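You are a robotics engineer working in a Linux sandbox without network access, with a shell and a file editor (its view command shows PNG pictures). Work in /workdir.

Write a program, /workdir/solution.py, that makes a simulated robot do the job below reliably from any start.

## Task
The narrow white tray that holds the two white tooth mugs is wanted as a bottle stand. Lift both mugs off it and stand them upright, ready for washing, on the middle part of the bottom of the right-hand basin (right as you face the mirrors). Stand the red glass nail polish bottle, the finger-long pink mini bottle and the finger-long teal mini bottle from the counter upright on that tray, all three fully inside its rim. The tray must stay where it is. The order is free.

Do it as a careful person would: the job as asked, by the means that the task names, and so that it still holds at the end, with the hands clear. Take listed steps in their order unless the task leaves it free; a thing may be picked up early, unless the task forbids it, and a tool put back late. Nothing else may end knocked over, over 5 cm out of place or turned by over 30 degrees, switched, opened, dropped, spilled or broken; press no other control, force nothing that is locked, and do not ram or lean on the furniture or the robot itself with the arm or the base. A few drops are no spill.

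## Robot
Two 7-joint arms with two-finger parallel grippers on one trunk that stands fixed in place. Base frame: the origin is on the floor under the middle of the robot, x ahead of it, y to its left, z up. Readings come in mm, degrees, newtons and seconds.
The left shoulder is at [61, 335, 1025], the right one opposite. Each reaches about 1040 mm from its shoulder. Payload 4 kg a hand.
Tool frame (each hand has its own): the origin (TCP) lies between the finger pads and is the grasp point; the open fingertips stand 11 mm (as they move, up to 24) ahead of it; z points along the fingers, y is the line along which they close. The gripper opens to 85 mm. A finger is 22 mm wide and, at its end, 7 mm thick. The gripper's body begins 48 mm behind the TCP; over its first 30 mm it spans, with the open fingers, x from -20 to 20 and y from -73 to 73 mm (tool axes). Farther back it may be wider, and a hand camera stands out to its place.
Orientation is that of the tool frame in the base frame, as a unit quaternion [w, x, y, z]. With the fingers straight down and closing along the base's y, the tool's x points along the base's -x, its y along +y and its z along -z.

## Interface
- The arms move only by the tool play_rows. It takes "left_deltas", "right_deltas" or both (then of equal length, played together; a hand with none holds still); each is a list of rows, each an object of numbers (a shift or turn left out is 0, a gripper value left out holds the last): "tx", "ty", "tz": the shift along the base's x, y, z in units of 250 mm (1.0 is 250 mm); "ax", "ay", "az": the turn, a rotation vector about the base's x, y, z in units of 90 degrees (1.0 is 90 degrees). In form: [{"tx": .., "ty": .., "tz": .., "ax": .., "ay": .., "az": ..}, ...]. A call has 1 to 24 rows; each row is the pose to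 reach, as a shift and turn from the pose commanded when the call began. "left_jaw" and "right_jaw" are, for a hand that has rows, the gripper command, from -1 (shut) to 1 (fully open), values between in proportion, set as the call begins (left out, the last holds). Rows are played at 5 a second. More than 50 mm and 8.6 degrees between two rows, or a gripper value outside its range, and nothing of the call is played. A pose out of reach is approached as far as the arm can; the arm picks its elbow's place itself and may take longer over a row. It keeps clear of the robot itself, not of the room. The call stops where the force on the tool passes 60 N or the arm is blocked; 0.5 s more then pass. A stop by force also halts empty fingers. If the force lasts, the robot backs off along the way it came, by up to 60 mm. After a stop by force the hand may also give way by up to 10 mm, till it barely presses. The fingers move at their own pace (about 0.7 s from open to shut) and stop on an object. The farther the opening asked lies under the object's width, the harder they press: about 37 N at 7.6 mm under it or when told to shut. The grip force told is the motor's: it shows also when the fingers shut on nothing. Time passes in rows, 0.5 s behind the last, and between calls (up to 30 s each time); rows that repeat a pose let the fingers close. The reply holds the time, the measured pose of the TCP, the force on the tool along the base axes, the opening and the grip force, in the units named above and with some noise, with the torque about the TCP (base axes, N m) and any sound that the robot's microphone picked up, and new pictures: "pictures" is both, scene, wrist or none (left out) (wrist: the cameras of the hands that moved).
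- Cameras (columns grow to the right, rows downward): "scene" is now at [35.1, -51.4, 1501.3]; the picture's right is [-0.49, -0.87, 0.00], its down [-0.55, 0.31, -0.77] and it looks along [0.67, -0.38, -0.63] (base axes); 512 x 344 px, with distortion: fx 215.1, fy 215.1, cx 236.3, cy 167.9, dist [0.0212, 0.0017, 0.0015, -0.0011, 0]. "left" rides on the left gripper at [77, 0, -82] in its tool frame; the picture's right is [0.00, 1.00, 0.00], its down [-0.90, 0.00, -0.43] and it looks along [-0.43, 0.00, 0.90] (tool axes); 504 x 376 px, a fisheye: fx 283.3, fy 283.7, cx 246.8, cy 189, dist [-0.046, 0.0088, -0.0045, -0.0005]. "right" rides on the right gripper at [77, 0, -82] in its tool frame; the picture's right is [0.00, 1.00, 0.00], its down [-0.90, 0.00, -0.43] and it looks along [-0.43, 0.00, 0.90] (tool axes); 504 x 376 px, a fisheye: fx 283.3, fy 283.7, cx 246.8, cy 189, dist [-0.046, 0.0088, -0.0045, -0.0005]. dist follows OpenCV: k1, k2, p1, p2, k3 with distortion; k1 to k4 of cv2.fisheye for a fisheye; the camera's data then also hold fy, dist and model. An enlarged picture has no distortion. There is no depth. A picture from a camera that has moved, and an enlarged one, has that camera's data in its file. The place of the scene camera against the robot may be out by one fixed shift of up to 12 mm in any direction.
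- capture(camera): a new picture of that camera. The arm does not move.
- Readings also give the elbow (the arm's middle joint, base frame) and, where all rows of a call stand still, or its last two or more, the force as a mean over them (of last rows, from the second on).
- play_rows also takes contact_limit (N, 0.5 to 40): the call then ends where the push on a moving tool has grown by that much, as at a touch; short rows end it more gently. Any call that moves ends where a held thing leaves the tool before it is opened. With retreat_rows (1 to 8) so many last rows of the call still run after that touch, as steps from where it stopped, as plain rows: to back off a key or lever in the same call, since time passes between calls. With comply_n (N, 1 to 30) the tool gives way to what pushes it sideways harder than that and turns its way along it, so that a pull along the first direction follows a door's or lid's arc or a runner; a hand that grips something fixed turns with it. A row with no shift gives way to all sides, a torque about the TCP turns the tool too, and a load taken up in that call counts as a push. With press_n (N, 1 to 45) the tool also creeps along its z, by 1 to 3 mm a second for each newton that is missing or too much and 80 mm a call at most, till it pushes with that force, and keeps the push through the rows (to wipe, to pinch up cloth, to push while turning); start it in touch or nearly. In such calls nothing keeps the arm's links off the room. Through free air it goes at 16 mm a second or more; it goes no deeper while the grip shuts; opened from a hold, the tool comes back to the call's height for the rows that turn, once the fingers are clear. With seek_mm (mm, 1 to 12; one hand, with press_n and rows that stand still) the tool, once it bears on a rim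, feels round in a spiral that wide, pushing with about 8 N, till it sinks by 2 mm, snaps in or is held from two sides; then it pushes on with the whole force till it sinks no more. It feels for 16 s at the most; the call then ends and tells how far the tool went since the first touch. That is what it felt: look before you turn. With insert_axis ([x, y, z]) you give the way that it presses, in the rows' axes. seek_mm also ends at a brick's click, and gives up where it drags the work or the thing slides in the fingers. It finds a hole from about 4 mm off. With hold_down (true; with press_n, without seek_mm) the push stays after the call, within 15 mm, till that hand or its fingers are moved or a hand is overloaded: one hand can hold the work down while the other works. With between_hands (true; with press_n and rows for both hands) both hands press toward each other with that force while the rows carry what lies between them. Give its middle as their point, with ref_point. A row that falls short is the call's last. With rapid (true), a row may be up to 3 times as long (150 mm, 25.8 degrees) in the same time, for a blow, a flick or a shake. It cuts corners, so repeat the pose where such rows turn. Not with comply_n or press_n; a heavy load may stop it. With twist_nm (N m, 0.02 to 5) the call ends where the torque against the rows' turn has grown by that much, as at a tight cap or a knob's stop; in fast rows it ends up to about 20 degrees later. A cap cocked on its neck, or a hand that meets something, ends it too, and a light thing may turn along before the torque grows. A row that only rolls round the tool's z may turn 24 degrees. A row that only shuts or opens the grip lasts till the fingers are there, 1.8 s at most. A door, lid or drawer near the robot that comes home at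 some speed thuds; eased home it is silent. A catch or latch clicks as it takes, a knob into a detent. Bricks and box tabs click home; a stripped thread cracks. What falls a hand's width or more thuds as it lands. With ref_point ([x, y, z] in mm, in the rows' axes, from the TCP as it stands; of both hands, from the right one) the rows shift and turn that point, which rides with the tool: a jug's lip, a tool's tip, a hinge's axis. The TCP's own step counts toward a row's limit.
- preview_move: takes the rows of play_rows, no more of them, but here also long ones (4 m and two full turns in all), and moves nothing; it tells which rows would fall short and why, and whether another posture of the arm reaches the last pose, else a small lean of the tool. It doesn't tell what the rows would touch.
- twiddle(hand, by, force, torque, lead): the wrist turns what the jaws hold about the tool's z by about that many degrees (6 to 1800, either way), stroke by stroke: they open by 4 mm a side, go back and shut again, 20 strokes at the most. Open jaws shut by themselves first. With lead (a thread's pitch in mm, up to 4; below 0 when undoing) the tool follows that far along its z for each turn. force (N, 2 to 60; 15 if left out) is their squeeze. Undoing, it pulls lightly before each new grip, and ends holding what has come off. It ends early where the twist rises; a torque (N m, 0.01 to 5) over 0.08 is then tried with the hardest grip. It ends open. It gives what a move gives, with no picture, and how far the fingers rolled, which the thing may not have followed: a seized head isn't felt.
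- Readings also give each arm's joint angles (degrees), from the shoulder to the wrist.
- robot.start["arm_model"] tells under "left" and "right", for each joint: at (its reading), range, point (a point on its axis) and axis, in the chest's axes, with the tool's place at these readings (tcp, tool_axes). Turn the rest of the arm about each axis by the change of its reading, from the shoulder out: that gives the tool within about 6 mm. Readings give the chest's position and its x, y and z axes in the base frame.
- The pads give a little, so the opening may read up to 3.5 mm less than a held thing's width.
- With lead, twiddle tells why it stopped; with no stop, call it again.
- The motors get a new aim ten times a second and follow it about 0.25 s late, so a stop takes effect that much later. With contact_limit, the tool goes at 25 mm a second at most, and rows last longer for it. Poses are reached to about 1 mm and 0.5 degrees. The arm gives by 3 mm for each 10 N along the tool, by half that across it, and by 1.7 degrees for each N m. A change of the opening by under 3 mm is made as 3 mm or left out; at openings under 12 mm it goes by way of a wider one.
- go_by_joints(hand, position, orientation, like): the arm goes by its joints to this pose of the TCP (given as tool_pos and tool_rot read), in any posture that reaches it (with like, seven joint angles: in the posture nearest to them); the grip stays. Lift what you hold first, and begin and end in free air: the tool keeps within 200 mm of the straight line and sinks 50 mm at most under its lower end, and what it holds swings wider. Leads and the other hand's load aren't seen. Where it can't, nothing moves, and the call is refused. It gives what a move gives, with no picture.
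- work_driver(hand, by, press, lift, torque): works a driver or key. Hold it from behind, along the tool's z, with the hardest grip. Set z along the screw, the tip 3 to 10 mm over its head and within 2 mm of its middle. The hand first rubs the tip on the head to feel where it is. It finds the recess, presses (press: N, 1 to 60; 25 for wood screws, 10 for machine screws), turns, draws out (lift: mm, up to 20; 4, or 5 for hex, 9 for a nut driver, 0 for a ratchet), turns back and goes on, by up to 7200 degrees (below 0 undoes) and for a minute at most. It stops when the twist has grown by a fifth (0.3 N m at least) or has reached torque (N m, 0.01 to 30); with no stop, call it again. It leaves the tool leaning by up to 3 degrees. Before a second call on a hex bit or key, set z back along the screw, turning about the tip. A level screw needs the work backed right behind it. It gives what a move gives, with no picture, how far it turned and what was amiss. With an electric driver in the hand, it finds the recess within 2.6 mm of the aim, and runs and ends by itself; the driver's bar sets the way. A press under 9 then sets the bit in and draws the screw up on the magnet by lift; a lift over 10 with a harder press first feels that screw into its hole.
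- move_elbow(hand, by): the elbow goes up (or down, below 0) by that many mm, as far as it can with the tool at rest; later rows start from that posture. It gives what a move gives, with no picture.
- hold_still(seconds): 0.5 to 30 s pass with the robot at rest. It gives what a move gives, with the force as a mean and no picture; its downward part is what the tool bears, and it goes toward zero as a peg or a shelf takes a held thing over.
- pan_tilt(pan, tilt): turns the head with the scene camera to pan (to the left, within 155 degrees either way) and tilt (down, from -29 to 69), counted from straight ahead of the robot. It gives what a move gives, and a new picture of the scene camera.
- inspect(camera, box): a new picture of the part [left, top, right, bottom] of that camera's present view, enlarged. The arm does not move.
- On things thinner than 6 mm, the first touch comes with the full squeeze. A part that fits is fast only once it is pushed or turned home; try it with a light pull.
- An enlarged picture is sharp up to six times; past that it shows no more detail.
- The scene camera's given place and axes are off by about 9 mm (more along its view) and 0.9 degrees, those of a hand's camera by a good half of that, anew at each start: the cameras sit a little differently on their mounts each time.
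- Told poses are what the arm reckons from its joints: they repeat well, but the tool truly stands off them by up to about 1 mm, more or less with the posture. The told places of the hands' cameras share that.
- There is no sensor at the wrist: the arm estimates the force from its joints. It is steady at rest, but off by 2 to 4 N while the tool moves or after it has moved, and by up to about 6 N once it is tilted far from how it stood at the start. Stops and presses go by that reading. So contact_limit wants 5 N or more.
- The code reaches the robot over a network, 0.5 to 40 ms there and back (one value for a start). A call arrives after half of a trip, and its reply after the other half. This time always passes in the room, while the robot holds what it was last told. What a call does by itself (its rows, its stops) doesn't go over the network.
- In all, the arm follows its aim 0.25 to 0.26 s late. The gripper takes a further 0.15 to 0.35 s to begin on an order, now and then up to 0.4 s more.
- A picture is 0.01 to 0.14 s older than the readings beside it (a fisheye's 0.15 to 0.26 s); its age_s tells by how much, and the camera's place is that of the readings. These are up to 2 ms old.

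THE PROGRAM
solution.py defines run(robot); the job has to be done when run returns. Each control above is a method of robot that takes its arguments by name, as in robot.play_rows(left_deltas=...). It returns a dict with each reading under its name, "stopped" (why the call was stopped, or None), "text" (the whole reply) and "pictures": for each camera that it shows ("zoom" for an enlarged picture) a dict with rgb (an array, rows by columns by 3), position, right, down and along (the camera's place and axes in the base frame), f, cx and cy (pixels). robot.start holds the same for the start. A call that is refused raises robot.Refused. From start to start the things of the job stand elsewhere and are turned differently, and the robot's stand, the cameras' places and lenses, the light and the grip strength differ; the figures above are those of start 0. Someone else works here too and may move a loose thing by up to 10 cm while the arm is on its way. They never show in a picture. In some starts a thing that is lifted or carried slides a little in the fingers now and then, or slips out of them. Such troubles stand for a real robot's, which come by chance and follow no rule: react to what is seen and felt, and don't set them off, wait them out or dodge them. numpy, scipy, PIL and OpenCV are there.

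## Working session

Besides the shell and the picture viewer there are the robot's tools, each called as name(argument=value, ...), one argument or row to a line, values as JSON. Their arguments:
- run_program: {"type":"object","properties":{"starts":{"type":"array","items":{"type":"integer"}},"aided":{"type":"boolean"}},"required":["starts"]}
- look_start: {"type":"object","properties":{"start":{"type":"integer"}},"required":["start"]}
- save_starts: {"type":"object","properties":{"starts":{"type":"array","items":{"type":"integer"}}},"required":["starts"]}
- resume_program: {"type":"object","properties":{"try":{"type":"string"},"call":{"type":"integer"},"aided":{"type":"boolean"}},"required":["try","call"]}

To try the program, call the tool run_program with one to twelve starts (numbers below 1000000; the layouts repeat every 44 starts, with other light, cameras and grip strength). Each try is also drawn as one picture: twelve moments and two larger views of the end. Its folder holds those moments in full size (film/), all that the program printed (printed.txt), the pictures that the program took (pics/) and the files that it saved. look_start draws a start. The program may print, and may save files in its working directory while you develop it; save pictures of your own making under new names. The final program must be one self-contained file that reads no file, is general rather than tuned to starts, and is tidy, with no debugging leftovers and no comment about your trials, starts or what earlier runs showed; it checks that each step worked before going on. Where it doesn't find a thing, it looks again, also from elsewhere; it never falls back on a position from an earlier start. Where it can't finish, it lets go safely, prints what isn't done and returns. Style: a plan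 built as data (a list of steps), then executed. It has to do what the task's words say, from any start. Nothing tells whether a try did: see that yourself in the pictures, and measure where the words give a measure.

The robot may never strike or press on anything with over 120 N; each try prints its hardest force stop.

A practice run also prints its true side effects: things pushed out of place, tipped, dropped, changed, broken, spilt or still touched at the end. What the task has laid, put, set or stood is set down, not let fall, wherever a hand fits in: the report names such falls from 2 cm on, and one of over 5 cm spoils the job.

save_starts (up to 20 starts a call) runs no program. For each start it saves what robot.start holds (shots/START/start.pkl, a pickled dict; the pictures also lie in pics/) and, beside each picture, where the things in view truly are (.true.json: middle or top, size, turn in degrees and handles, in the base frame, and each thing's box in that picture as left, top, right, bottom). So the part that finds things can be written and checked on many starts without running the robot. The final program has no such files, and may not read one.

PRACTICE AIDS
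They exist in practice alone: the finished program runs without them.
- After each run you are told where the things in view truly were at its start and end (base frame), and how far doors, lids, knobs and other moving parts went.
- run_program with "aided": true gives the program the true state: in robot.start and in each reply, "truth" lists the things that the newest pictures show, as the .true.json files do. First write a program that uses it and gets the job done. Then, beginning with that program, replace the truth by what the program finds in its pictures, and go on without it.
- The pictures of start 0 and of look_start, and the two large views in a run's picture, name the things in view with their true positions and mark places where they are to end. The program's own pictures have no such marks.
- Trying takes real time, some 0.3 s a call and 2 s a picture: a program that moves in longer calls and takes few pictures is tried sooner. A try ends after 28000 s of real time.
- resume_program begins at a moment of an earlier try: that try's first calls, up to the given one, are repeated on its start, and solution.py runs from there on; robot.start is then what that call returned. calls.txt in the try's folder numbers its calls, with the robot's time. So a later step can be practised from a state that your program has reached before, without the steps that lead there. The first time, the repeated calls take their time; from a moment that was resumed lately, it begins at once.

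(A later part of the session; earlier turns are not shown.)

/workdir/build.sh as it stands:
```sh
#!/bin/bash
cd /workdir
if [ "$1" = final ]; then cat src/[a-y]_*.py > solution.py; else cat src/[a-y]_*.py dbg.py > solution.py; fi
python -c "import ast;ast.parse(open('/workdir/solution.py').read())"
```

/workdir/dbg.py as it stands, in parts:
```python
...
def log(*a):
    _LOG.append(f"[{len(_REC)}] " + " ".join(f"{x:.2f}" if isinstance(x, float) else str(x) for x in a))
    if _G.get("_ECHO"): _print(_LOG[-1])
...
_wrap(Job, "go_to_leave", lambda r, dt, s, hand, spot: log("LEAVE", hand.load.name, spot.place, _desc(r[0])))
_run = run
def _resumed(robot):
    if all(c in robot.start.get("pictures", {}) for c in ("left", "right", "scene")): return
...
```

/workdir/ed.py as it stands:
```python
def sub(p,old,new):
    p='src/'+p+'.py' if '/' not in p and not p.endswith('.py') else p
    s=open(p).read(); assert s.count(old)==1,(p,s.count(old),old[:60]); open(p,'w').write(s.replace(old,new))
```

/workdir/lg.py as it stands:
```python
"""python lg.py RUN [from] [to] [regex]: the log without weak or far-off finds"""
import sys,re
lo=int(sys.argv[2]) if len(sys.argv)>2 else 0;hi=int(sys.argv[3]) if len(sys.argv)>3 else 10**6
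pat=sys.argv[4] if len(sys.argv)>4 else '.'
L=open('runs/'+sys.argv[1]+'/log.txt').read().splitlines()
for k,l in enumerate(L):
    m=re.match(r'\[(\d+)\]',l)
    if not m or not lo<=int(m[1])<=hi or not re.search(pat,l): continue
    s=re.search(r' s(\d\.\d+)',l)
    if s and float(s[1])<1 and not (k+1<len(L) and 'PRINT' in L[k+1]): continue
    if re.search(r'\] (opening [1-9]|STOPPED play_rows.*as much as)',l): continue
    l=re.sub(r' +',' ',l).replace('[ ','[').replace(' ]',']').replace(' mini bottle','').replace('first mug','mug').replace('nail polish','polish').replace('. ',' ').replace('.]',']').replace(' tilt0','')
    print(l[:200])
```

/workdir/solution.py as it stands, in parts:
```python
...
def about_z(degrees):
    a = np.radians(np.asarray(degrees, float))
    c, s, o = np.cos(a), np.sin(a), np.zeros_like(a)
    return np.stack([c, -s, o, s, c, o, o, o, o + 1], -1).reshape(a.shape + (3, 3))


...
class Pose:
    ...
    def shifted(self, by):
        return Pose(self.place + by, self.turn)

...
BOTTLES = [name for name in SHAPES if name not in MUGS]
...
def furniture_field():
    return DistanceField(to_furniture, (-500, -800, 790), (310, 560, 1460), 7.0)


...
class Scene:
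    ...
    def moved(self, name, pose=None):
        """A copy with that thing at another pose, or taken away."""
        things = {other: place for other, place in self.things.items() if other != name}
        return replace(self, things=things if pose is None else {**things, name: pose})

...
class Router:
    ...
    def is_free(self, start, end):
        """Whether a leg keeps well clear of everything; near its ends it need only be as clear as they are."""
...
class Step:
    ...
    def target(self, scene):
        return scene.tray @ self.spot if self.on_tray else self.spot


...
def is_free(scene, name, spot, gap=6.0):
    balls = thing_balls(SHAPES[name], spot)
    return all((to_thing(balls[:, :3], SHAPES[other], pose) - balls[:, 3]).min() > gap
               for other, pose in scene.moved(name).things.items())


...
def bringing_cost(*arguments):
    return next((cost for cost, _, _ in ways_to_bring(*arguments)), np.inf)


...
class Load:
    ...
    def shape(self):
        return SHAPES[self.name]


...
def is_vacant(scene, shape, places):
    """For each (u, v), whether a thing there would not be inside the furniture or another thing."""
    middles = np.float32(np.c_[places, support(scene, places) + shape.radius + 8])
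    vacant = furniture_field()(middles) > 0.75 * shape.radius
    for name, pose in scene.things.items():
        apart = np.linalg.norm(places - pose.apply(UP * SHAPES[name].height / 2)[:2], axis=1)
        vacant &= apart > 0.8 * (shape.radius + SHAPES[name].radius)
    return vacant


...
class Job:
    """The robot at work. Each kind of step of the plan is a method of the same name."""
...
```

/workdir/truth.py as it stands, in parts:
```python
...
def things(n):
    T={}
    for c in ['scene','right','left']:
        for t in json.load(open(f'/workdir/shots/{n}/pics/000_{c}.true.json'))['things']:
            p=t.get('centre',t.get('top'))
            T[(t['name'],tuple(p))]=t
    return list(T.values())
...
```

```bash
cd /workdir && python lg.py 028_start68 0 400 'PRINT|PLAN|TAKE|LEAVE|SURVEY|route|polish' | cut -c1-240 | head -70; echo; python lg.py 028_start77 105 160 | cut -c1-220
```

```text
[17] stand polish [105.2 -302.5 813] e0.68 c0.85 s1.77 ERR [2.2 1.6 0]
[17] stand polish [105.4 -302.6 813] e0.69 c0.85 s1.81 ERR [2.4 1.6 0]
[30] stand polish [105.7 -302.1 813] e0.62 c0.86 s1.70 ERR [2.7 2.1 0]
[30] lie polish [87 -332.3 827] e0.36 c0.82 s1.25 ERR [8.5 -3.2 -21]
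[30] stand polish [106.3 -301.4 813] e0.66 c0.86 s1.76 ERR [3.2 2.7 0]
[30] lie polish [92.4 -313.2 827] e0.58 c0.86 s1.63 ERR [16.3 13.3 -21]
[33] lie polish [71.6 -325.7 827] e0.38 c0.77 s1.23 ERR [-3.3 -0.7 -21]
[33] lie polish [90 -343.5 827] e0.41 c0.65 s1.19 ERR [4.9 -9.3 -21]
[33] SURVEY 42s {'first ': [225.0, 131.0, 929.0, 0], 'second': [185.0, 183.0, 929.0, 0], 'pink m': [54.0, -448.0, 813.0, 0], 'teal m': [-40.0, -323.0, 813.0, 0], 'nail p': [90.0, -344.0, 827.0, 90]}
[33] PLAN 35s [('second', 30.0, -108.0), ('first ', -10.0, 65.0), ('first ', 15.0, 105.0), ('pink m', 46.0, 10.0), ('teal m', 0.0, -10.0)]
[35] TAKE second mug left sur0 t46o h-40 c7.8 at[185 183.2 981] empty[-36, 30, 45, -126, 30, 65] loaded[0, 0, 95, -90, 0, 105]
[58] LEAVE second mug [30 -108 827] left sur0 t46o h-60 c1.1 at[30 -107.9 879.2] empty[-23, 40, 45, -47, 81, 90] loaded[0, 0, 60, 0, 0, 130]
[70] TAKE mug right sur2 t38o h20 c4.7 at[218.5 128.3 968.5] empty[-38, -14, 51, -128, -14, 71] loaded[0, 0, 22, -122, 26, 72]
[91] LEAVE mug [-10 65 827] right sur2 t38o h90 c4.0 at[-10 57.2 866.5] empty[0, -40, 51, 0, -80, 102] loaded[0, 0, 60, 0, 0, 130]
[101] TAKE mug right sur0 t15o h120 c0.9 at[-9.9 65.2 879] empty[4, -7, 65, 8, -13, 129] loaded[0, 0, 60, 0, 0, 130]
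[122] LEAVE mug [15 105 827] right sur0 t15o h100 c0.4 at[15 105.3 879.1] empty[3, -17, 63, 6, -33, 126] loaded[0, 0, 60, 0, 0, 130]
[136] TAKE pink right sur0 t46o h-100 c1.4 at[54 -448.1 868] empty[4, 23, 61, -86, 23, 81] loaded[0, 0, 60, 0, 0, 130]
[159] LEAVE pink [246.9 129.5 929] right sur0 t46o h18 c4.5 at[246.6 129.4 983.7] empty[-44, -15, 45, -134, -15, 65] loaded[0, 0, 22, -122, 26, 72]
[173] TAKE teal right sur9 t44u h80 c5.9 at[-42.4 -339.2 908.4] empty[-8, -44, 47, -98, -44, 67] loaded[0, 0, 60, 0, 0, 130]
[175] lie polish [80.5 -327.6 827] e0.35 c0.71 s1.13 ERR [0.3 3.2 -21]
[175] lie polish [86.1 -335.9 827] e0.30 c0.80 s1.13 ERR [1.8 -2.1 -21]
[197] LEAVE teal [203.4 153.4 929] right sur9 t44u h38 c6.5 at[190.6 143.3 1025.1] empty[-35, -28, 47, -71, -56, 94] loaded[0, 0, 22, -68, -54, 112]
[219] lie polish [91.7 -313.7 827] e0.56 c0.93 s1.66 ERR [15.7 12.6 -21]
[219] lie polish [89.3 -332 827] e0.41 c0.86 s1.35 ERR [10.1 -2.2 -21]
[219] lie polish [92.9 -312.4 827] e0.57 c0.90 s1.64 ERR [17.1 13.7 -21]
[219] lie polish [90.2 -332.6 827] e0.41 c0.86 s1.35 ERR [10.5 -2.4 -21]
[219] stand polish [105.9 -302 813] e0.63 c0.86 s1.71 ERR [2.9 2.1 0]
[219] stand polish [106.4 -301.7 813] e0.67 c0.87 s1.78 ERR [3.3 2.5 0]
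[222] lie polish [74.1 -321.1 827] e0.33 c0.85 s1.23 ERR [1.1 1 -21]
[222] lie polish [86.7 -335.7 827] e0.33 c0.81 s1.18 ERR [6.8 -5.3 -21]
[226] SURVEY 33s {'first ': [14.0, 104.0, 827.0, 0], 'second': [27.0, -107.0, 827.0, 0], 'pink m': [250.0, 125.0, 929.0, 0], 'teal m': [205.0, 150.0, 929.0, 0], 'nail p': [87.0, -336.0, 827.0, 90]}
[226] PLAN 3s []
[230] lie polish [84.9 -314.8 827] e0.44 c0.58 s1.18 ERR [11.4 8.1 -21]
[230] lie polish [88.7 -337 827] e0.34 c0.80 s1.19 ERR [7.5 -5.6 -21]
[230] PLAN 3s []
[233] lie polish [83.7 -315.3 827] e0.45 c0.58 s1.19 ERR [10.5 7.2 -21]
[233] lie polish [79.8 -333.7 827] e0.32 c0.81 s1.17 ERR [2.8 -6.2 -21]
[233] PLAN 3s []
[236] lie polish [84.7 -314.3 827] e0.44 c0.57 s1.17 ERR [11.6 8 -21]
[236] lie polish [74 -322.7 827] e0.32 c0.85 s1.20 ERR [0.3 0.6 -21]
[236] PLAN 3s []
[237] PRINT Not in place: polish

[105] held polish n337 shift [0 0 0] swivel 0.0 q0 0 w14.4 TRUE shift [-1.9 -0.1 2.4] tilt 1 (est 0.2)
[109] held polish n337 shift [0 0 0] swivel 0.0 q0 0 w14.4 TRUE shift [-2 0.1 2.1] tilt 1 (est 0.1)
[113] held polish n337 shift [0 0 0] swivel 0.0 q0 0 w14.1 TRUE shift [-1.9 0 2.7] tilt 1 (est 0.4)
[113] LEAVE polish [188.6 215.7 929] left sur0 t54u h23 c3.3 at[189 215.9 994.4] empty[-48, -21, 38, -97, -42, 76] loaded[0, 0, 60, -67, -29, 113]
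[116] glide stopped in row 12 (left h [-0.5 -0 7.1] F [-0.3 1.2 0.6] [-70 43 -76 121 104 80 58]
[121] stand polish [187.6 214.5 929] e0.74 c0.88 s1.91 ERR [-3.5 -1.7 0]
[125] stand polish [192.1 215.6 929] e0.71 c0.89 s1.86 ERR [0.9 -0.6 0]
[125] tray [186.9 215.1 929] 83.55 0.62 ERR [3.5 -1.8 0] yaw -0.1
[125] route left 2.3s [[-114.0, -278.0, 1283.0], [-150.0, -150.0, 1050.0], [-53.0, -311.0, 953.0]]
[128] TAKE pink left sur0 t0u h-90 c22.8 at[36.9 -311.3 868] empty[0, 0, 65, -90, 0, 85] loaded[0, 0, 22, -122, -26, 72]
[130] in sight 0.00 score 0.05 blended ERR [-6.1 -3.6 0]
[132] in sight 0.50 score 0.52 blended ERR [-1.6 -0.2 0]
[132] PRINT the pink isn't where it was expected
[140] stand mug [-22.8 -46.1 827] e0.83 c0.93 s2.32 ERR [2.3 -1.1 0.5]
[140] stand mug [31.5 -108.2 827] e0.78 c0.90 s2.16 ERR [2.2 -1.6 0.5]
[140] stand polish [193.9 214.1 929] e0.73 c0.90 s1.90 ERR [2.7 -2.1 0]
[146] stand pink [37.6 -310.3 813] e0.74 c0.72 s1.77 ERR [-1.8 0.6 0]
[146] stand teal [54.4 -475.6 813] e0.70 c0.84 s1.81 ERR [-1.7 1.3 0]
[146] stand teal [54.5 -475.6 813] e0.71 c0.85 s1.84 ERR [-1.6 1.2 0]
[150] stand polish [191.7 216.4 929] e0.65 c0.89 s1.76 ERR [0.6 0.1 0]
[150] tray [183.9 216.4 929] 83.23 0.59 ERR [0.5 -0.4 0] yaw -0.4
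[150] SURVEY 24s {'first ': [-24.0, -46.0, 827.0, 0], 'second': [31.0, -108.0, 827.0, 0], 'nail p': [189.0, 216.0, 929.0, 0], 'pink m': [37.0, -311.0, 813.0, 0], 'teal m': [54.0, -476.0, 813.0, 0]}
[150] PLAN 3s [('pink m', -10.0, 65.0), ('pink m', 46.0, 10.0), ('teal m', -46.0, 10.0)]
[153] stand polish [192.1 216 929] e0.66 c0.89 s1.79 ERR [1 -0.2 0]
[153] tray [184.3 215.9 929] 82.88 0.60 ERR [0.9 -0.9 0] yaw -0.8
[153] route left 2.6s [[108.0, -58.0, 1150.0], [-93.0, -287.0, 1037.0], [-20.0, -150.0, 1050.0], [-53.0, -311.0, 953.0]]
[157] TAKE pink left sur0 t0u h90 c25.3 at[37.3 -310.6 868] empty[0, 0, 65, -90, 0, 85] loaded[0, 0, 22, -122, -26, 72]
[159] in sight 0.00 score 0.16 blended ERR [-4.5 7.4 0]
```

View /workdir/runs/028_start68/film.png

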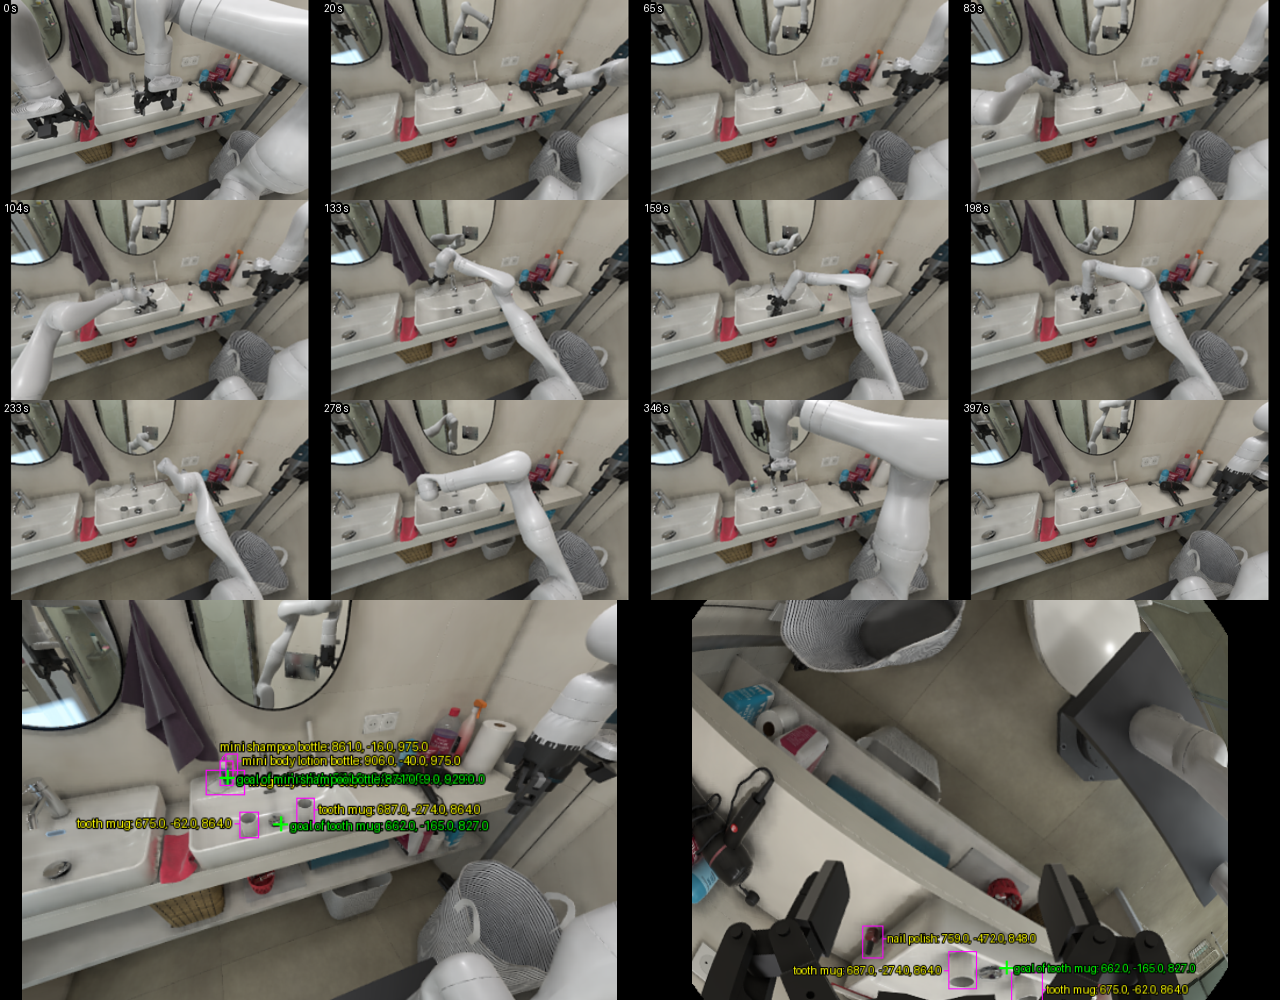

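```bash
cd /workdir && python - <<'EOF'
from ed import sub
sub('j_watch','furniture_field()(middles) > 0.75 * shape.radius','furniture_field()(middles) > shape.radius - 9')
sub('dbg.py','''_run = run
''','''_SHAKE = False
if _SHAKE:                                                 # believe each thing elsewhere once, as if it had been moved since
    _take, _shaken = Job.take, set()
    def _shaken_take(s, step):
        pose, rng = s.scene.things[step.name], np.random.default_rng(len(_REC))
        if step.name not in _shaken and step.name in BOTTLES:
            _shaken.add(step.name)
            for _ in range(200):
                wrong = pose.shifted(about_z(rng.uniform(0, 360))[:, 0] * rng.choice([12, 25, 40, 60, 100]))
                if -75 < wrong.place[0] < 180 and -590 < wrong.place[1] < -320 and is_free(s.scene, step.name, wrong, 15) and np.isfinite(bringing_cost(s.linkages, s.scene.moved(step.name, wrong), step.name, step.target(s.scene))):
                    s.scene.things[step.name] = wrong; log("SHAKE", step.name, wrong.place - pose.place); break
        return _take(s, step)
    Job.take = _shaken_take
_run = run
''')
EOF
./build.sh; sed -i 's/^_SHAKE = False/_SHAKE = True/' solution.py
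```

```text
(no output)
```

run_program(
  starts=[68,48,49,51],
  aided=true,
)

```text
start 68: the program ran to its end; ended at 598 s after 324 calls; force stops 0; side effects: none; picture: runs/029_start68/film.png
truly, at the start (base frame, mm): tooth mug middle [849.0, 18.0, 967.0], turned 38.0 degrees; far basin top [662.0, -165.0, 827.0], turned 180.0 degrees; tooth mug middle [891.0, -35.0, 967.0], turned 38.0 degrees; mug tray middle [871.0, -9.0, 931.0], turned 38.0 degrees; mini body lotion bottle middle [707.0, -617.0, 859.0], turned -70.0 degrees; mug tray top [871.0, -9.0, 929.0], turned 38.0 degrees; mini shampoo bottle middle [615.0, -491.0, 859.0], turned 19.0 degrees
truly, at the end (base frame, mm): tooth mug middle [687.0, -274.0, 864.0], turned 18.0 degrees; far basin top [662.0, -165.0, 827.0], turned 180.0 degrees; tooth mug middle [676.0, -62.0, 864.0], turned 87.0 degrees; nail polish middle [840.0, 22.0, 964.0], turned -62.0 degrees; mug tray middle [871.0, -9.0, 931.0], turned 38.0 degrees; mini body lotion bottle middle [907.0, -40.0, 975.0], turned -101.0 degrees; mug tray top [871.0, -9.0, 929.0], turned 38.0 degrees; mini shampoo bottle middle [863.0, -15.0, 975.0], turned -23.0 degrees
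truly, parts that move: far tap lever turns from 0 (shut) to 25 (open) degrees: -0 at the start, -0 to -0 on the way, -0 at the end; far basin pop-up plug slides from -9 (shut) to 3 (open) mm: -9 at the start, -9 to -9 on the way, -9 at the end; mirror door turns from 0 (shut) to 100 (open) degrees: 0 at the start, 0 to 0 on the way, 0 at the end; hair dryer button slides from 0 (shut) to 2 (open) mm: -0 at the start, -0 to -0 on the way, -0 at the end
[123] the pink mini bottle isn't where it was expected
[248] the nail polish isn't where it was expected
[324] Everything is in place.
calls 324 real 494s

start 48: the program ran to its end; ended at 486 s after 260 calls; force stops 0; side effects: none; picture: runs/029_start48/film.png
truly, at the start (base frame, mm): tooth mug middle [880.0, 100.0, 967.0], turned -8.0 degrees; far basin top [662.0, -165.0, 827.0], turned 180.0 degrees; tooth mug middle [870.0, 34.0, 967.0], turned -8.0 degrees; nail polish middle [740.0, -579.0, 848.0], turned 29.0 degrees; mug tray middle [875.0, 66.0, 931.0], turned -8.0 degrees; mini body lotion bottle middle [721.0, -643.0, 859.0], turned 45.0 degrees; mug tray top [875.0, 66.0, 929.0], turned -8.0 degrees; mini shampoo bottle middle [666.0, -495.0, 859.0], turned 30.0 degrees
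truly, at the end (base frame, mm): tooth mug middle [699.0, -273.0, 864.0], turned -30.0 degrees; far basin top [662.0, -165.0, 827.0], turned 180.0 degrees; tooth mug middle [642.0, -209.0, 864.0], turned -88.0 degrees; nail polish middle [861.0, 25.0, 964.0], turned 88.0 degrees; mug tray middle [875.0, 66.0, 931.0], turned -8.0 degrees; mini body lotion bottle middle [869.0, 110.0, 975.0], turned 127.0 degrees; mug tray top [875.0, 66.0, 929.0], turned -8.0 degrees; mini shampoo bottle middle [861.0, 66.0, 975.0], turned 2.0 degrees
truly, parts that move: far tap lever turns from 0 (shut) to 25 (open) degrees: -0 at the start, -0 to -0 on the way, -0 at the end; far basin pop-up plug slides from -9 (shut) to 3 (open) mm: -9 at the start, -9 to -9 on the way, -9 at the end; mirror door turns from 0 (shut) to 100 (open) degrees: 0 at the start, 0 to 0 on the way, 0 at the end; hair dryer button slides from 0 (shut) to 2 (open) mm: -0 at the start, -0 to -0 on the way, -0 at the end; near tap lever turns from 0 (shut) to 25 (open) degrees: -0 at the start, -0 to -0 on the way, -0 at the end; near basin pop-up plug slides from -9 (shut) to 3 (open) mm: -9 at the start, -9 to -9 on the way, -9 at the end
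[193] the teal mini bottle isn't where it was expected
[260] Everything is in place.
calls 260 real 448s

start 49: the program ran to its end; ended at 559 s after 310 calls; force stops 0; side effects: none; picture: runs/029_start49/film.png
truly, at the start (base frame, mm): tooth mug middle [881.0, 161.0, 967.0], turned -15.0 degrees; far basin top [662.0, -15.0, 827.0], turned -180.0 degrees; tooth mug middle [864.0, 96.0, 967.0], turned -15.0 degrees; nail polish middle [626.0, -408.0, 848.0], turned -149.0 degrees; mug tray middle [872.0, 127.0, 931.0], turned -15.0 degrees; mini body lotion bottle middle [593.0, -333.0, 859.0], turned -127.0 degrees; mug tray top [872.0, 127.0, 929.0], turned -15.0 degrees; mini shampoo bottle middle [808.0, -382.0, 859.0], turned 142.0 degrees; cleaning rag middle [652.0, 330.0, 825.0], its own corners [[740.0, 352.0, 816.0], [582.0, 348.0, 816.0], [584.0, 297.0, 816.0], [734.0, 311.0, 816.0]], 53% lying open; far basin pop-up plug middle [700.0, -15.0, 843.0], slid to -9.0 (shut -9.0, open 3.0)
truly, at the end (base frame, mm): tooth mug middle [639.0, -59.0, 864.0], turned -106.0 degrees; far basin top [662.0, -15.0, 827.0], turned -180.0 degrees; tooth mug middle [695.0, -124.0, 864.0], turned -67.0 degrees; nail polish middle [896.0, 165.0, 964.0], turned -144.0 degrees; mug tray middle [872.0, 127.0, 931.0], turned -15.0 degrees; mini body lotion bottle middle [870.0, 78.0, 975.0], turned 158.0 degrees; mug tray top [872.0, 127.0, 929.0], turned -15.0 degrees; mini shampoo bottle middle [866.0, 127.0, 975.0], turned 107.0 degrees
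truly, parts that move: far basin pop-up plug slides from -9 (shut) to 3 (open) mm: -9 at the start, -9 to -9 on the way, -9 at the end; far tap lever turns from 0 (shut) to 25 (open) degrees: -0 at the start, -0 to -0 on the way, -0 at the end; mirror door turns from 0 (shut) to 100 (open) degrees: 0 at the start, 0 to 0 on the way, 0 at the end; hair dryer button slides from 0 (shut) to 2 (open) mm: -0 at the start, -0 to -0 on the way, -0 at the end; vacuum button slides from 0 (shut) to 2 (open) mm: -0 at the start, -0 to -0 on the way, -0 at the end
[94] the nail polish isn't where it was expected
[116] the pink mini bottle isn't where it was expected
[210] the teal mini bottle isn't where it was expected
[310] Everything is in place.
calls 310 real 479s

start 51: the program ran to its end; ended at 392 s after 227 calls; force stops 0; side effects: none; picture: runs/029_start51/film.png
truly, at the start (base frame, mm): tooth mug middle [848.0, 1.0, 967.0], turned 10.0 degrees; far basin top [662.0, -165.0, 827.0], turned 180.0 degrees; tooth mug middle [859.0, -65.0, 967.0], turned 10.0 degrees; nail polish middle [607.0, -567.0, 848.0], turned -121.0 degrees; mug tray middle [854.0, -33.0, 931.0], turned 10.0 degrees; mini body lotion bottle middle [756.0, -688.0, 859.0], turned 126.0 degrees; mug tray top [854.0, -33.0, 929.0], turned 10.0 degrees; mini shampoo bottle middle [795.0, -558.0, 859.0], turned 42.0 degrees
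truly, at the end (base frame, mm): tooth mug middle [635.0, -217.0, 864.0], turned -85.0 degrees; far basin top [662.0, -165.0, 827.0], turned 180.0 degrees; tooth mug middle [695.0, -277.0, 864.0], turned -53.0 degrees; nail polish middle [855.0, 13.0, 964.0], turned -61.0 degrees; mug tray middle [854.0, -33.0, 931.0], turned 10.0 degrees; mini body lotion bottle middle [872.0, -75.0, 975.0], turned -163.0 degrees; mug tray top [854.0, -33.0, 929.0], turned 10.0 degrees; mini shampoo bottle middle [845.0, -33.0, 975.0], turned 65.0 degrees
truly, parts that move: far tap lever turns from 0 (shut) to 25 (open) degrees: -0 at the start, -0 to -0 on the way, -0 at the end; far basin pop-up plug slides from -9 (shut) to 3 (open) mm: -9 at the start, -9 to -9 on the way, -9 at the end; mirror door turns from 0 (shut) to 100 (open) degrees: 0 at the start, 0 to 0 on the way, 0 at the end; hair dryer button slides from 0 (shut) to 2 (open) mm: -0 at the start, -0 to -0 on the way, -0 at the end
[227] Everything is in place.
calls 227 real 327s
```

```bash
cd /workdir && for s in 68 48 49 51; do echo == $s; python lg.py 029_start$s 0 400 'SHAKE|PRINT|TAKE|STOPPED' | cut -c1-120; done; python summ.py 028; python summ.py 029; cat summ.py; ls runs/029_start48
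```

```text
== 68
[19] TAKE second mug left sur0 t46o h-40 c7.7 at[184.5 183.7 981] empty[-36, 30, 45, -126, 30, 65] loaded[0, 0, 95, -90,
[54] TAKE mug right sur2 t38o h20 c4.7 at[218.2 129 968.5] empty[-38, -14, 51, -128, -14, 71] loaded[0, 0, 22, -122, 26,
[85] TAKE mug right sur0 t15o h120 c0.9 at[-10.2 65.3 879] empty[4, -7, 65, 8, -13, 129] loaded[0, 0, 60, 0, 0, 130]
[118] SHAKE pink [54.4 -25.3 0]
[120] TAKE pink right sur0 t46o h-80 c0.7 at[108.7 -473 868] empty[-8, 46, 45, -8, 46, 125] loaded[0, 0, 60, -11, 64, 12
[123] PRINT the pink isn't where it was expected
[140] TAKE pink right sur0 t46o h50 c0.6 at[53.8 -448.3 868] empty[-30, -36, 45, -60, -72, 90] loaded[0, 0, 60, 0, 0, 13
[175] SHAKE teal [-11.1 -4.6 0]
[177] TAKE teal right sur0 t38u h90 c2.8 at[-50.8 -327.1 868] empty[0, -40, 51, -90, -40, 71] loaded[0, 0, 60, 0, 0, 130
[182] TAKE teal right sur9 t44o h80 c5.7 at[-46.2 -342.8 908.4] empty[-8, -44, 47, -98, -44, 67] loaded[0, 0, 60, 0, 0, 
[243] SHAKE polish [45.4 -89.1 0]
[245] TAKE polish right sur0 t54u h-10 c1.0 at[148.1 -393.8 878] empty[-52, 9, 38, -104, 18, 76] loaded[0, 0, 22, -100, 
[248] PRINT the polish isn't where it was expected
[279] TAKE polish right sur9 t44o h60 c17.8 at[93.4 -319.3 886.7] empty[-23, -39, 47, -45, -78, 94] loaded[0, 0, 22, -59
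[324] PRINT Everything is in place.
== 48
[19] TAKE second mug left sur2 t46o h-50 c16.4 at[215.4 277.4 967.3] empty[-40, 47, 20, -130, 47, 40] loaded[0, 0, 22, -
[25] TAKE second mug left sur4 t36u h-3 c12.7 at[207.3 289 999.8] empty[-38, 2, 53, -128, 2, 73] loaded[0, 0, 22, -122, 
[60] TAKE mug left sur0 t54o h-30 c8.0 at[209.6 202.3 981] empty[-46, 26, 38, -91, 53, 76] loaded[0, 0, 22, -122, -26, 7
[64] TAKE mug left sur0 t46o h-20 c7.5 at[202.6 200 981] empty[-58, 21, 20, -116, 42, 40] loaded[0, 0, 22, -122, -26, 72
[100] SHAKE polish [6.1 -10.3 0]
[103] TAKE polish right sur0 t46o h-90 c3.3 at[74.5 -427.5 878] empty[0, 23, 61, 0, 46, 122] loaded[0, 0, 60, 0, 65, 123
[108] TAKE polish right sur0 t54o h-20 c5.6 at[72.7 -414.5 878] empty[-49, 18, 38, -49, 18, 118] loaded[0, 0, 60, 0, 0, 
[143] SHAKE pink [-51.3 31.1 0]
[145] TAKE pink right sur0 t54u h-10 c1.6 at[-1.2 -448.9 868] empty[-52, 9, 38, -104, 18, 76] loaded[0, 0, 60, 0, 0, 130
[150] TAKE pink right sur0 t54u h-30 c1.9 at[56.1 -478.8 868] empty[-46, 26, 38, -91, 53, 76] loaded[0, 0, 60, 0, 0, 130
[188] SHAKE teal [31.3 -51.2 0]
[190] TAKE teal right sur0 t0u h60 c1.4 at[27.7 -383.8 868] empty[0, 0, 65, -90, 0, 85] loaded[0, 0, 95, -90, 0, 105]
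[193] PRINT the teal isn't where it was expected
[216] TAKE teal right sur9 t44u h70 c5.3 at[-9.9 -347.8 908.4] empty[-15, -42, 47, -105, -42, 67] loaded[0, 0, 60, 0, 0,
[260] PRINT Everything is in place.
== 49
[20] TAKE mug left sur4 t36o h-17 c4.5 at[191.9 89.8 999.8] empty[-37, 11, 53, -127, 11, 73] loaded[0, 0, 22, -122, -26,
[52] TAKE second mug left sur0 t46o h-20 c8.2 at[221.4 177.1 981] empty[-58, 21, 20, -148, 21, 40] loaded[0, 0, 22, -122
[88] SHAKE polish [-22.6 -55.6 0]
[90] TAKE polish left sur0 t62u h-40 c2.1 at[-57.2 -450.3 878] empty[-23, 20, 57, -47, 39, 115] loaded[0, 0, 60, 0, 0, 1
[94] PRINT the polish isn't where it was expected
[110] SHAKE pink [54.4 -25.4 0]
[112] TAKE pink right sur0 t15o h70 c0.8 at[-14 -345.3 868] empty[-6, -16, 63, -12, -32, 126] loaded[0, 0, 60, -8, -22, 
[116] PRINT the pink isn't where it was expected
[133] TAKE polish right sur0 t62u h20 c2.4 at[-38.7 -393.5 878] empty[-54, -20, 31, -54, -20, 111] loaded[0, 0, 60, 0, 0
[170] TAKE pink right sur9 t44o h90 c6.8 at[-73.3 -334.3 908.4] empty[0, -45, 47, 0, -90, 94] loaded[0, 0, 60, 0, -63, 1
[205] SHAKE teal [33.5 -21.8 0]
[207] TAKE teal right sur0 t30o h-20 c0.4 at[179.5 -387.1 868] empty[-31, 11, 56, -61, 22, 113] loaded[0, 0, 60, -42, 15
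[210] PRINT the teal isn't where it was expected
[233] TAKE teal right sur0 t15u h40 c0.4 at[142 -365.1 868] empty[-31, -26, 51, -62, -52, 101] loaded[0, 0, 22, -60, -50
[267] TAKE teal left sur9 t32o h60 c5.3 at[6.9 103.1 924.6] empty[-17, -30, 55, -107, -30, 75] loaded[0, 0, 60, 0, 0, 13
[310] PRINT Everything is in place.
== 51
[19] TAKE mug right sur4 t36u h-7 c6.4 at[190.1 78.3 999.8] empty[-38, 4, 53, -76, 9, 105] loaded[0, 0, 22, -122, -26, 7
[53] TAKE second mug right sur4 t36u h27 c3.2 at[171 186.9 999.8] empty[-34, -17, 53, -68, -34, 105] loaded[0, 0, 22, -6
[95] SHAKE pink [-11.6 -3.1 0]
[97] TAKE pink right sur0 t46o h-80 c0.6 at[83.4 -524.7 868] empty[-8, 46, 45, -16, 92, 90] loaded[0, 0, 60, 0, 0, 130]
[102] TAKE pink right sur0 t46o h-80 c0.8 at[95 -522 868] empty[-8, 46, 45, -16, 92, 90] loaded[0, 0, 60, 0, 0, 130]
[137] SHAKE polish [15.7 -19.4 0]
[138] TAKE polish right sur0 t46u h-40 c0.9 at[-38.4 -420.3 878] empty[-36, 30, 45, -72, 60, 90] loaded[0, 0, 60, 0, 0, 
[143] TAKE polish right sur0 t46u h-40 c1.4 at[-56.7 -399.3 878] empty[-36, 30, 45, -36, 30, 125] loaded[0, 0, 60, 0, 0,
[178] SHAKE teal [0.8 -12 0]
[180] TAKE teal right sur9 t44o h-30 c5.1 at[121.1 -394.8 908.4] empty[-39, 23, 47, -78, 45, 94] loaded[0, 0, 60, 0, 0, 
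[184] TAKE teal right sur9 t44o h-30 c5.2 at[120.1 -382.5 908.4] empty[-39, 23, 47, -78, 45, 94] loaded[0, 0, 60, 0, 0, 
[227] PRINT Everything is in place.
028_start46 margins [13, 19, 4] mugs [[-23, -45], [32, -106]] [] slides []
028_start47 margins [9, 21, 12] mugs [[-25, -45], [31, -108]] [] slides []
028_start50 margins [10, 9, 20] mugs [[33, -110], [-25, -46]] [] slides []
028_start54 margins [12, 10, 12] mugs [[26, -112], [-29, -47]] [] slides []
028_start68 margins [-434, 11, 9] mugs [[25, -109], [13, 103]] [] slides []
028_start77 margins [10, 8, 9] mugs [[32, -108], [-22, -46]] [] slides []
029_start48 margins [9, 9, 7] mugs [[37, -108], [-20, -44]] [] slides [('43', '-4.5 -0.1  5.1'), ('46', '-4.3 -0.7  4.1'), ('50', '-4.3 -0.   4.3')]
029_start49 margins [4, 9, 15] mugs [[-23, -44], [33, -109]] [] slides []
029_start51 margins [8, 11, 12] mugs [[-27, -52], [33, -112]] [] slides [('34', '-5.6  0.4  4.3'), ('38', '-5.6  1.2  4.5'), ('42', '-6.5  1.2  4.1')]
029_start68 margins [10, 10, 11] mugs [[25, -109], [14, 103]] [] slides []
"""python summ.py RUNPREFIX: end margins and events, from the logged truth"""
import sys,glob,pickle,re
import numpy as np
N={'nail polish':18.5,'mini body lotion bottle':15,'mini shampoo bottle':15}
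def margin(tray,p,r):
    a=np.radians(tray['yaw']+90);d=np.subtract(p[:2],tray['centre'][:2]);l=np.abs([d[0]*np.cos(a)+d[1]*np.sin(a),-d[0]*np.sin(a)+d[1]*np.cos(a)])-[45,9]
    return 27-np.linalg.norm(np.maximum(l,0))-min(l.max(),0)-r
for run in sorted(glob.glob('runs/'+sys.argv[1]+'*'),key=lambda s:int(s.split('start')[1].split('_')[0])):
    start,rec=pickle.load(open(run+'/rec.pkl','rb'));last={};mugs=[];ev=[];held=0
    for i,(n,k,r) in enumerate([(0,0,start)]+rec):
        if isinstance(r,str) or 'truth' not in r or not r.get('pictures'): continue
        T=r['truth'];T=T['things'] if isinstance(T,dict) else T
        m=[t for t in T if t['name']=='tooth mug']
        if len(m)==2: mugs=m
        for t in T:
            if t['name'] in N or t['name']=='mug tray':
                if 'centre' not in t: continue
                o=last.get(t['name'])
                if o and abs(o['centre'][2]-t['centre'][2])<30 and t['foot_top_z'][0]<815 and o['foot_top_z'][0]<815 or (o and t['name']=='mug tray'):
                    d=np.linalg.norm(np.subtract(o['centre'],t['centre']))
                    if d>3.5: ev.append(f"{i}:{t['name'][-12:]} moved {d:.0f}")
                last[t['name']]=t
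            if t['name']=='far basin': basin=t
    a=np.radians(basin['yaw']-180);R=np.array([[np.cos(a),np.sin(a)],[-np.sin(a),np.cos(a)]])
    L=open(run+'/log.txt').read()
    print(run[5:],'margins',[round(margin(last['mug tray'],last[n]['centre'],N[n])) if last[n]['tilt']<3 else 'TILT' for n in N],'mugs',[(R@np.subtract(m['centre'][:2],basin['top'][:2])).round().astype(int).tolist() for m in mugs],ev,
          'slides',[(a,b) for a,b,c in [(l.split(']')[0][1:],re.search(r'TRUE shift \[(.*?)\]',l),l) for l in L.splitlines() if '] held' in l] if b and np.abs(np.array(b[1].split(),float)).max()>4 for b in [b[1]]][:3])
calls.txt
film
film.png
log.txt
pics
printed.txt
rec.pkl
solution.py
```

```bash
cd /workdir && ./build.sh && grep -n "^_SHAKE" solution.py
```

```text
2380:_SHAKE = False
```

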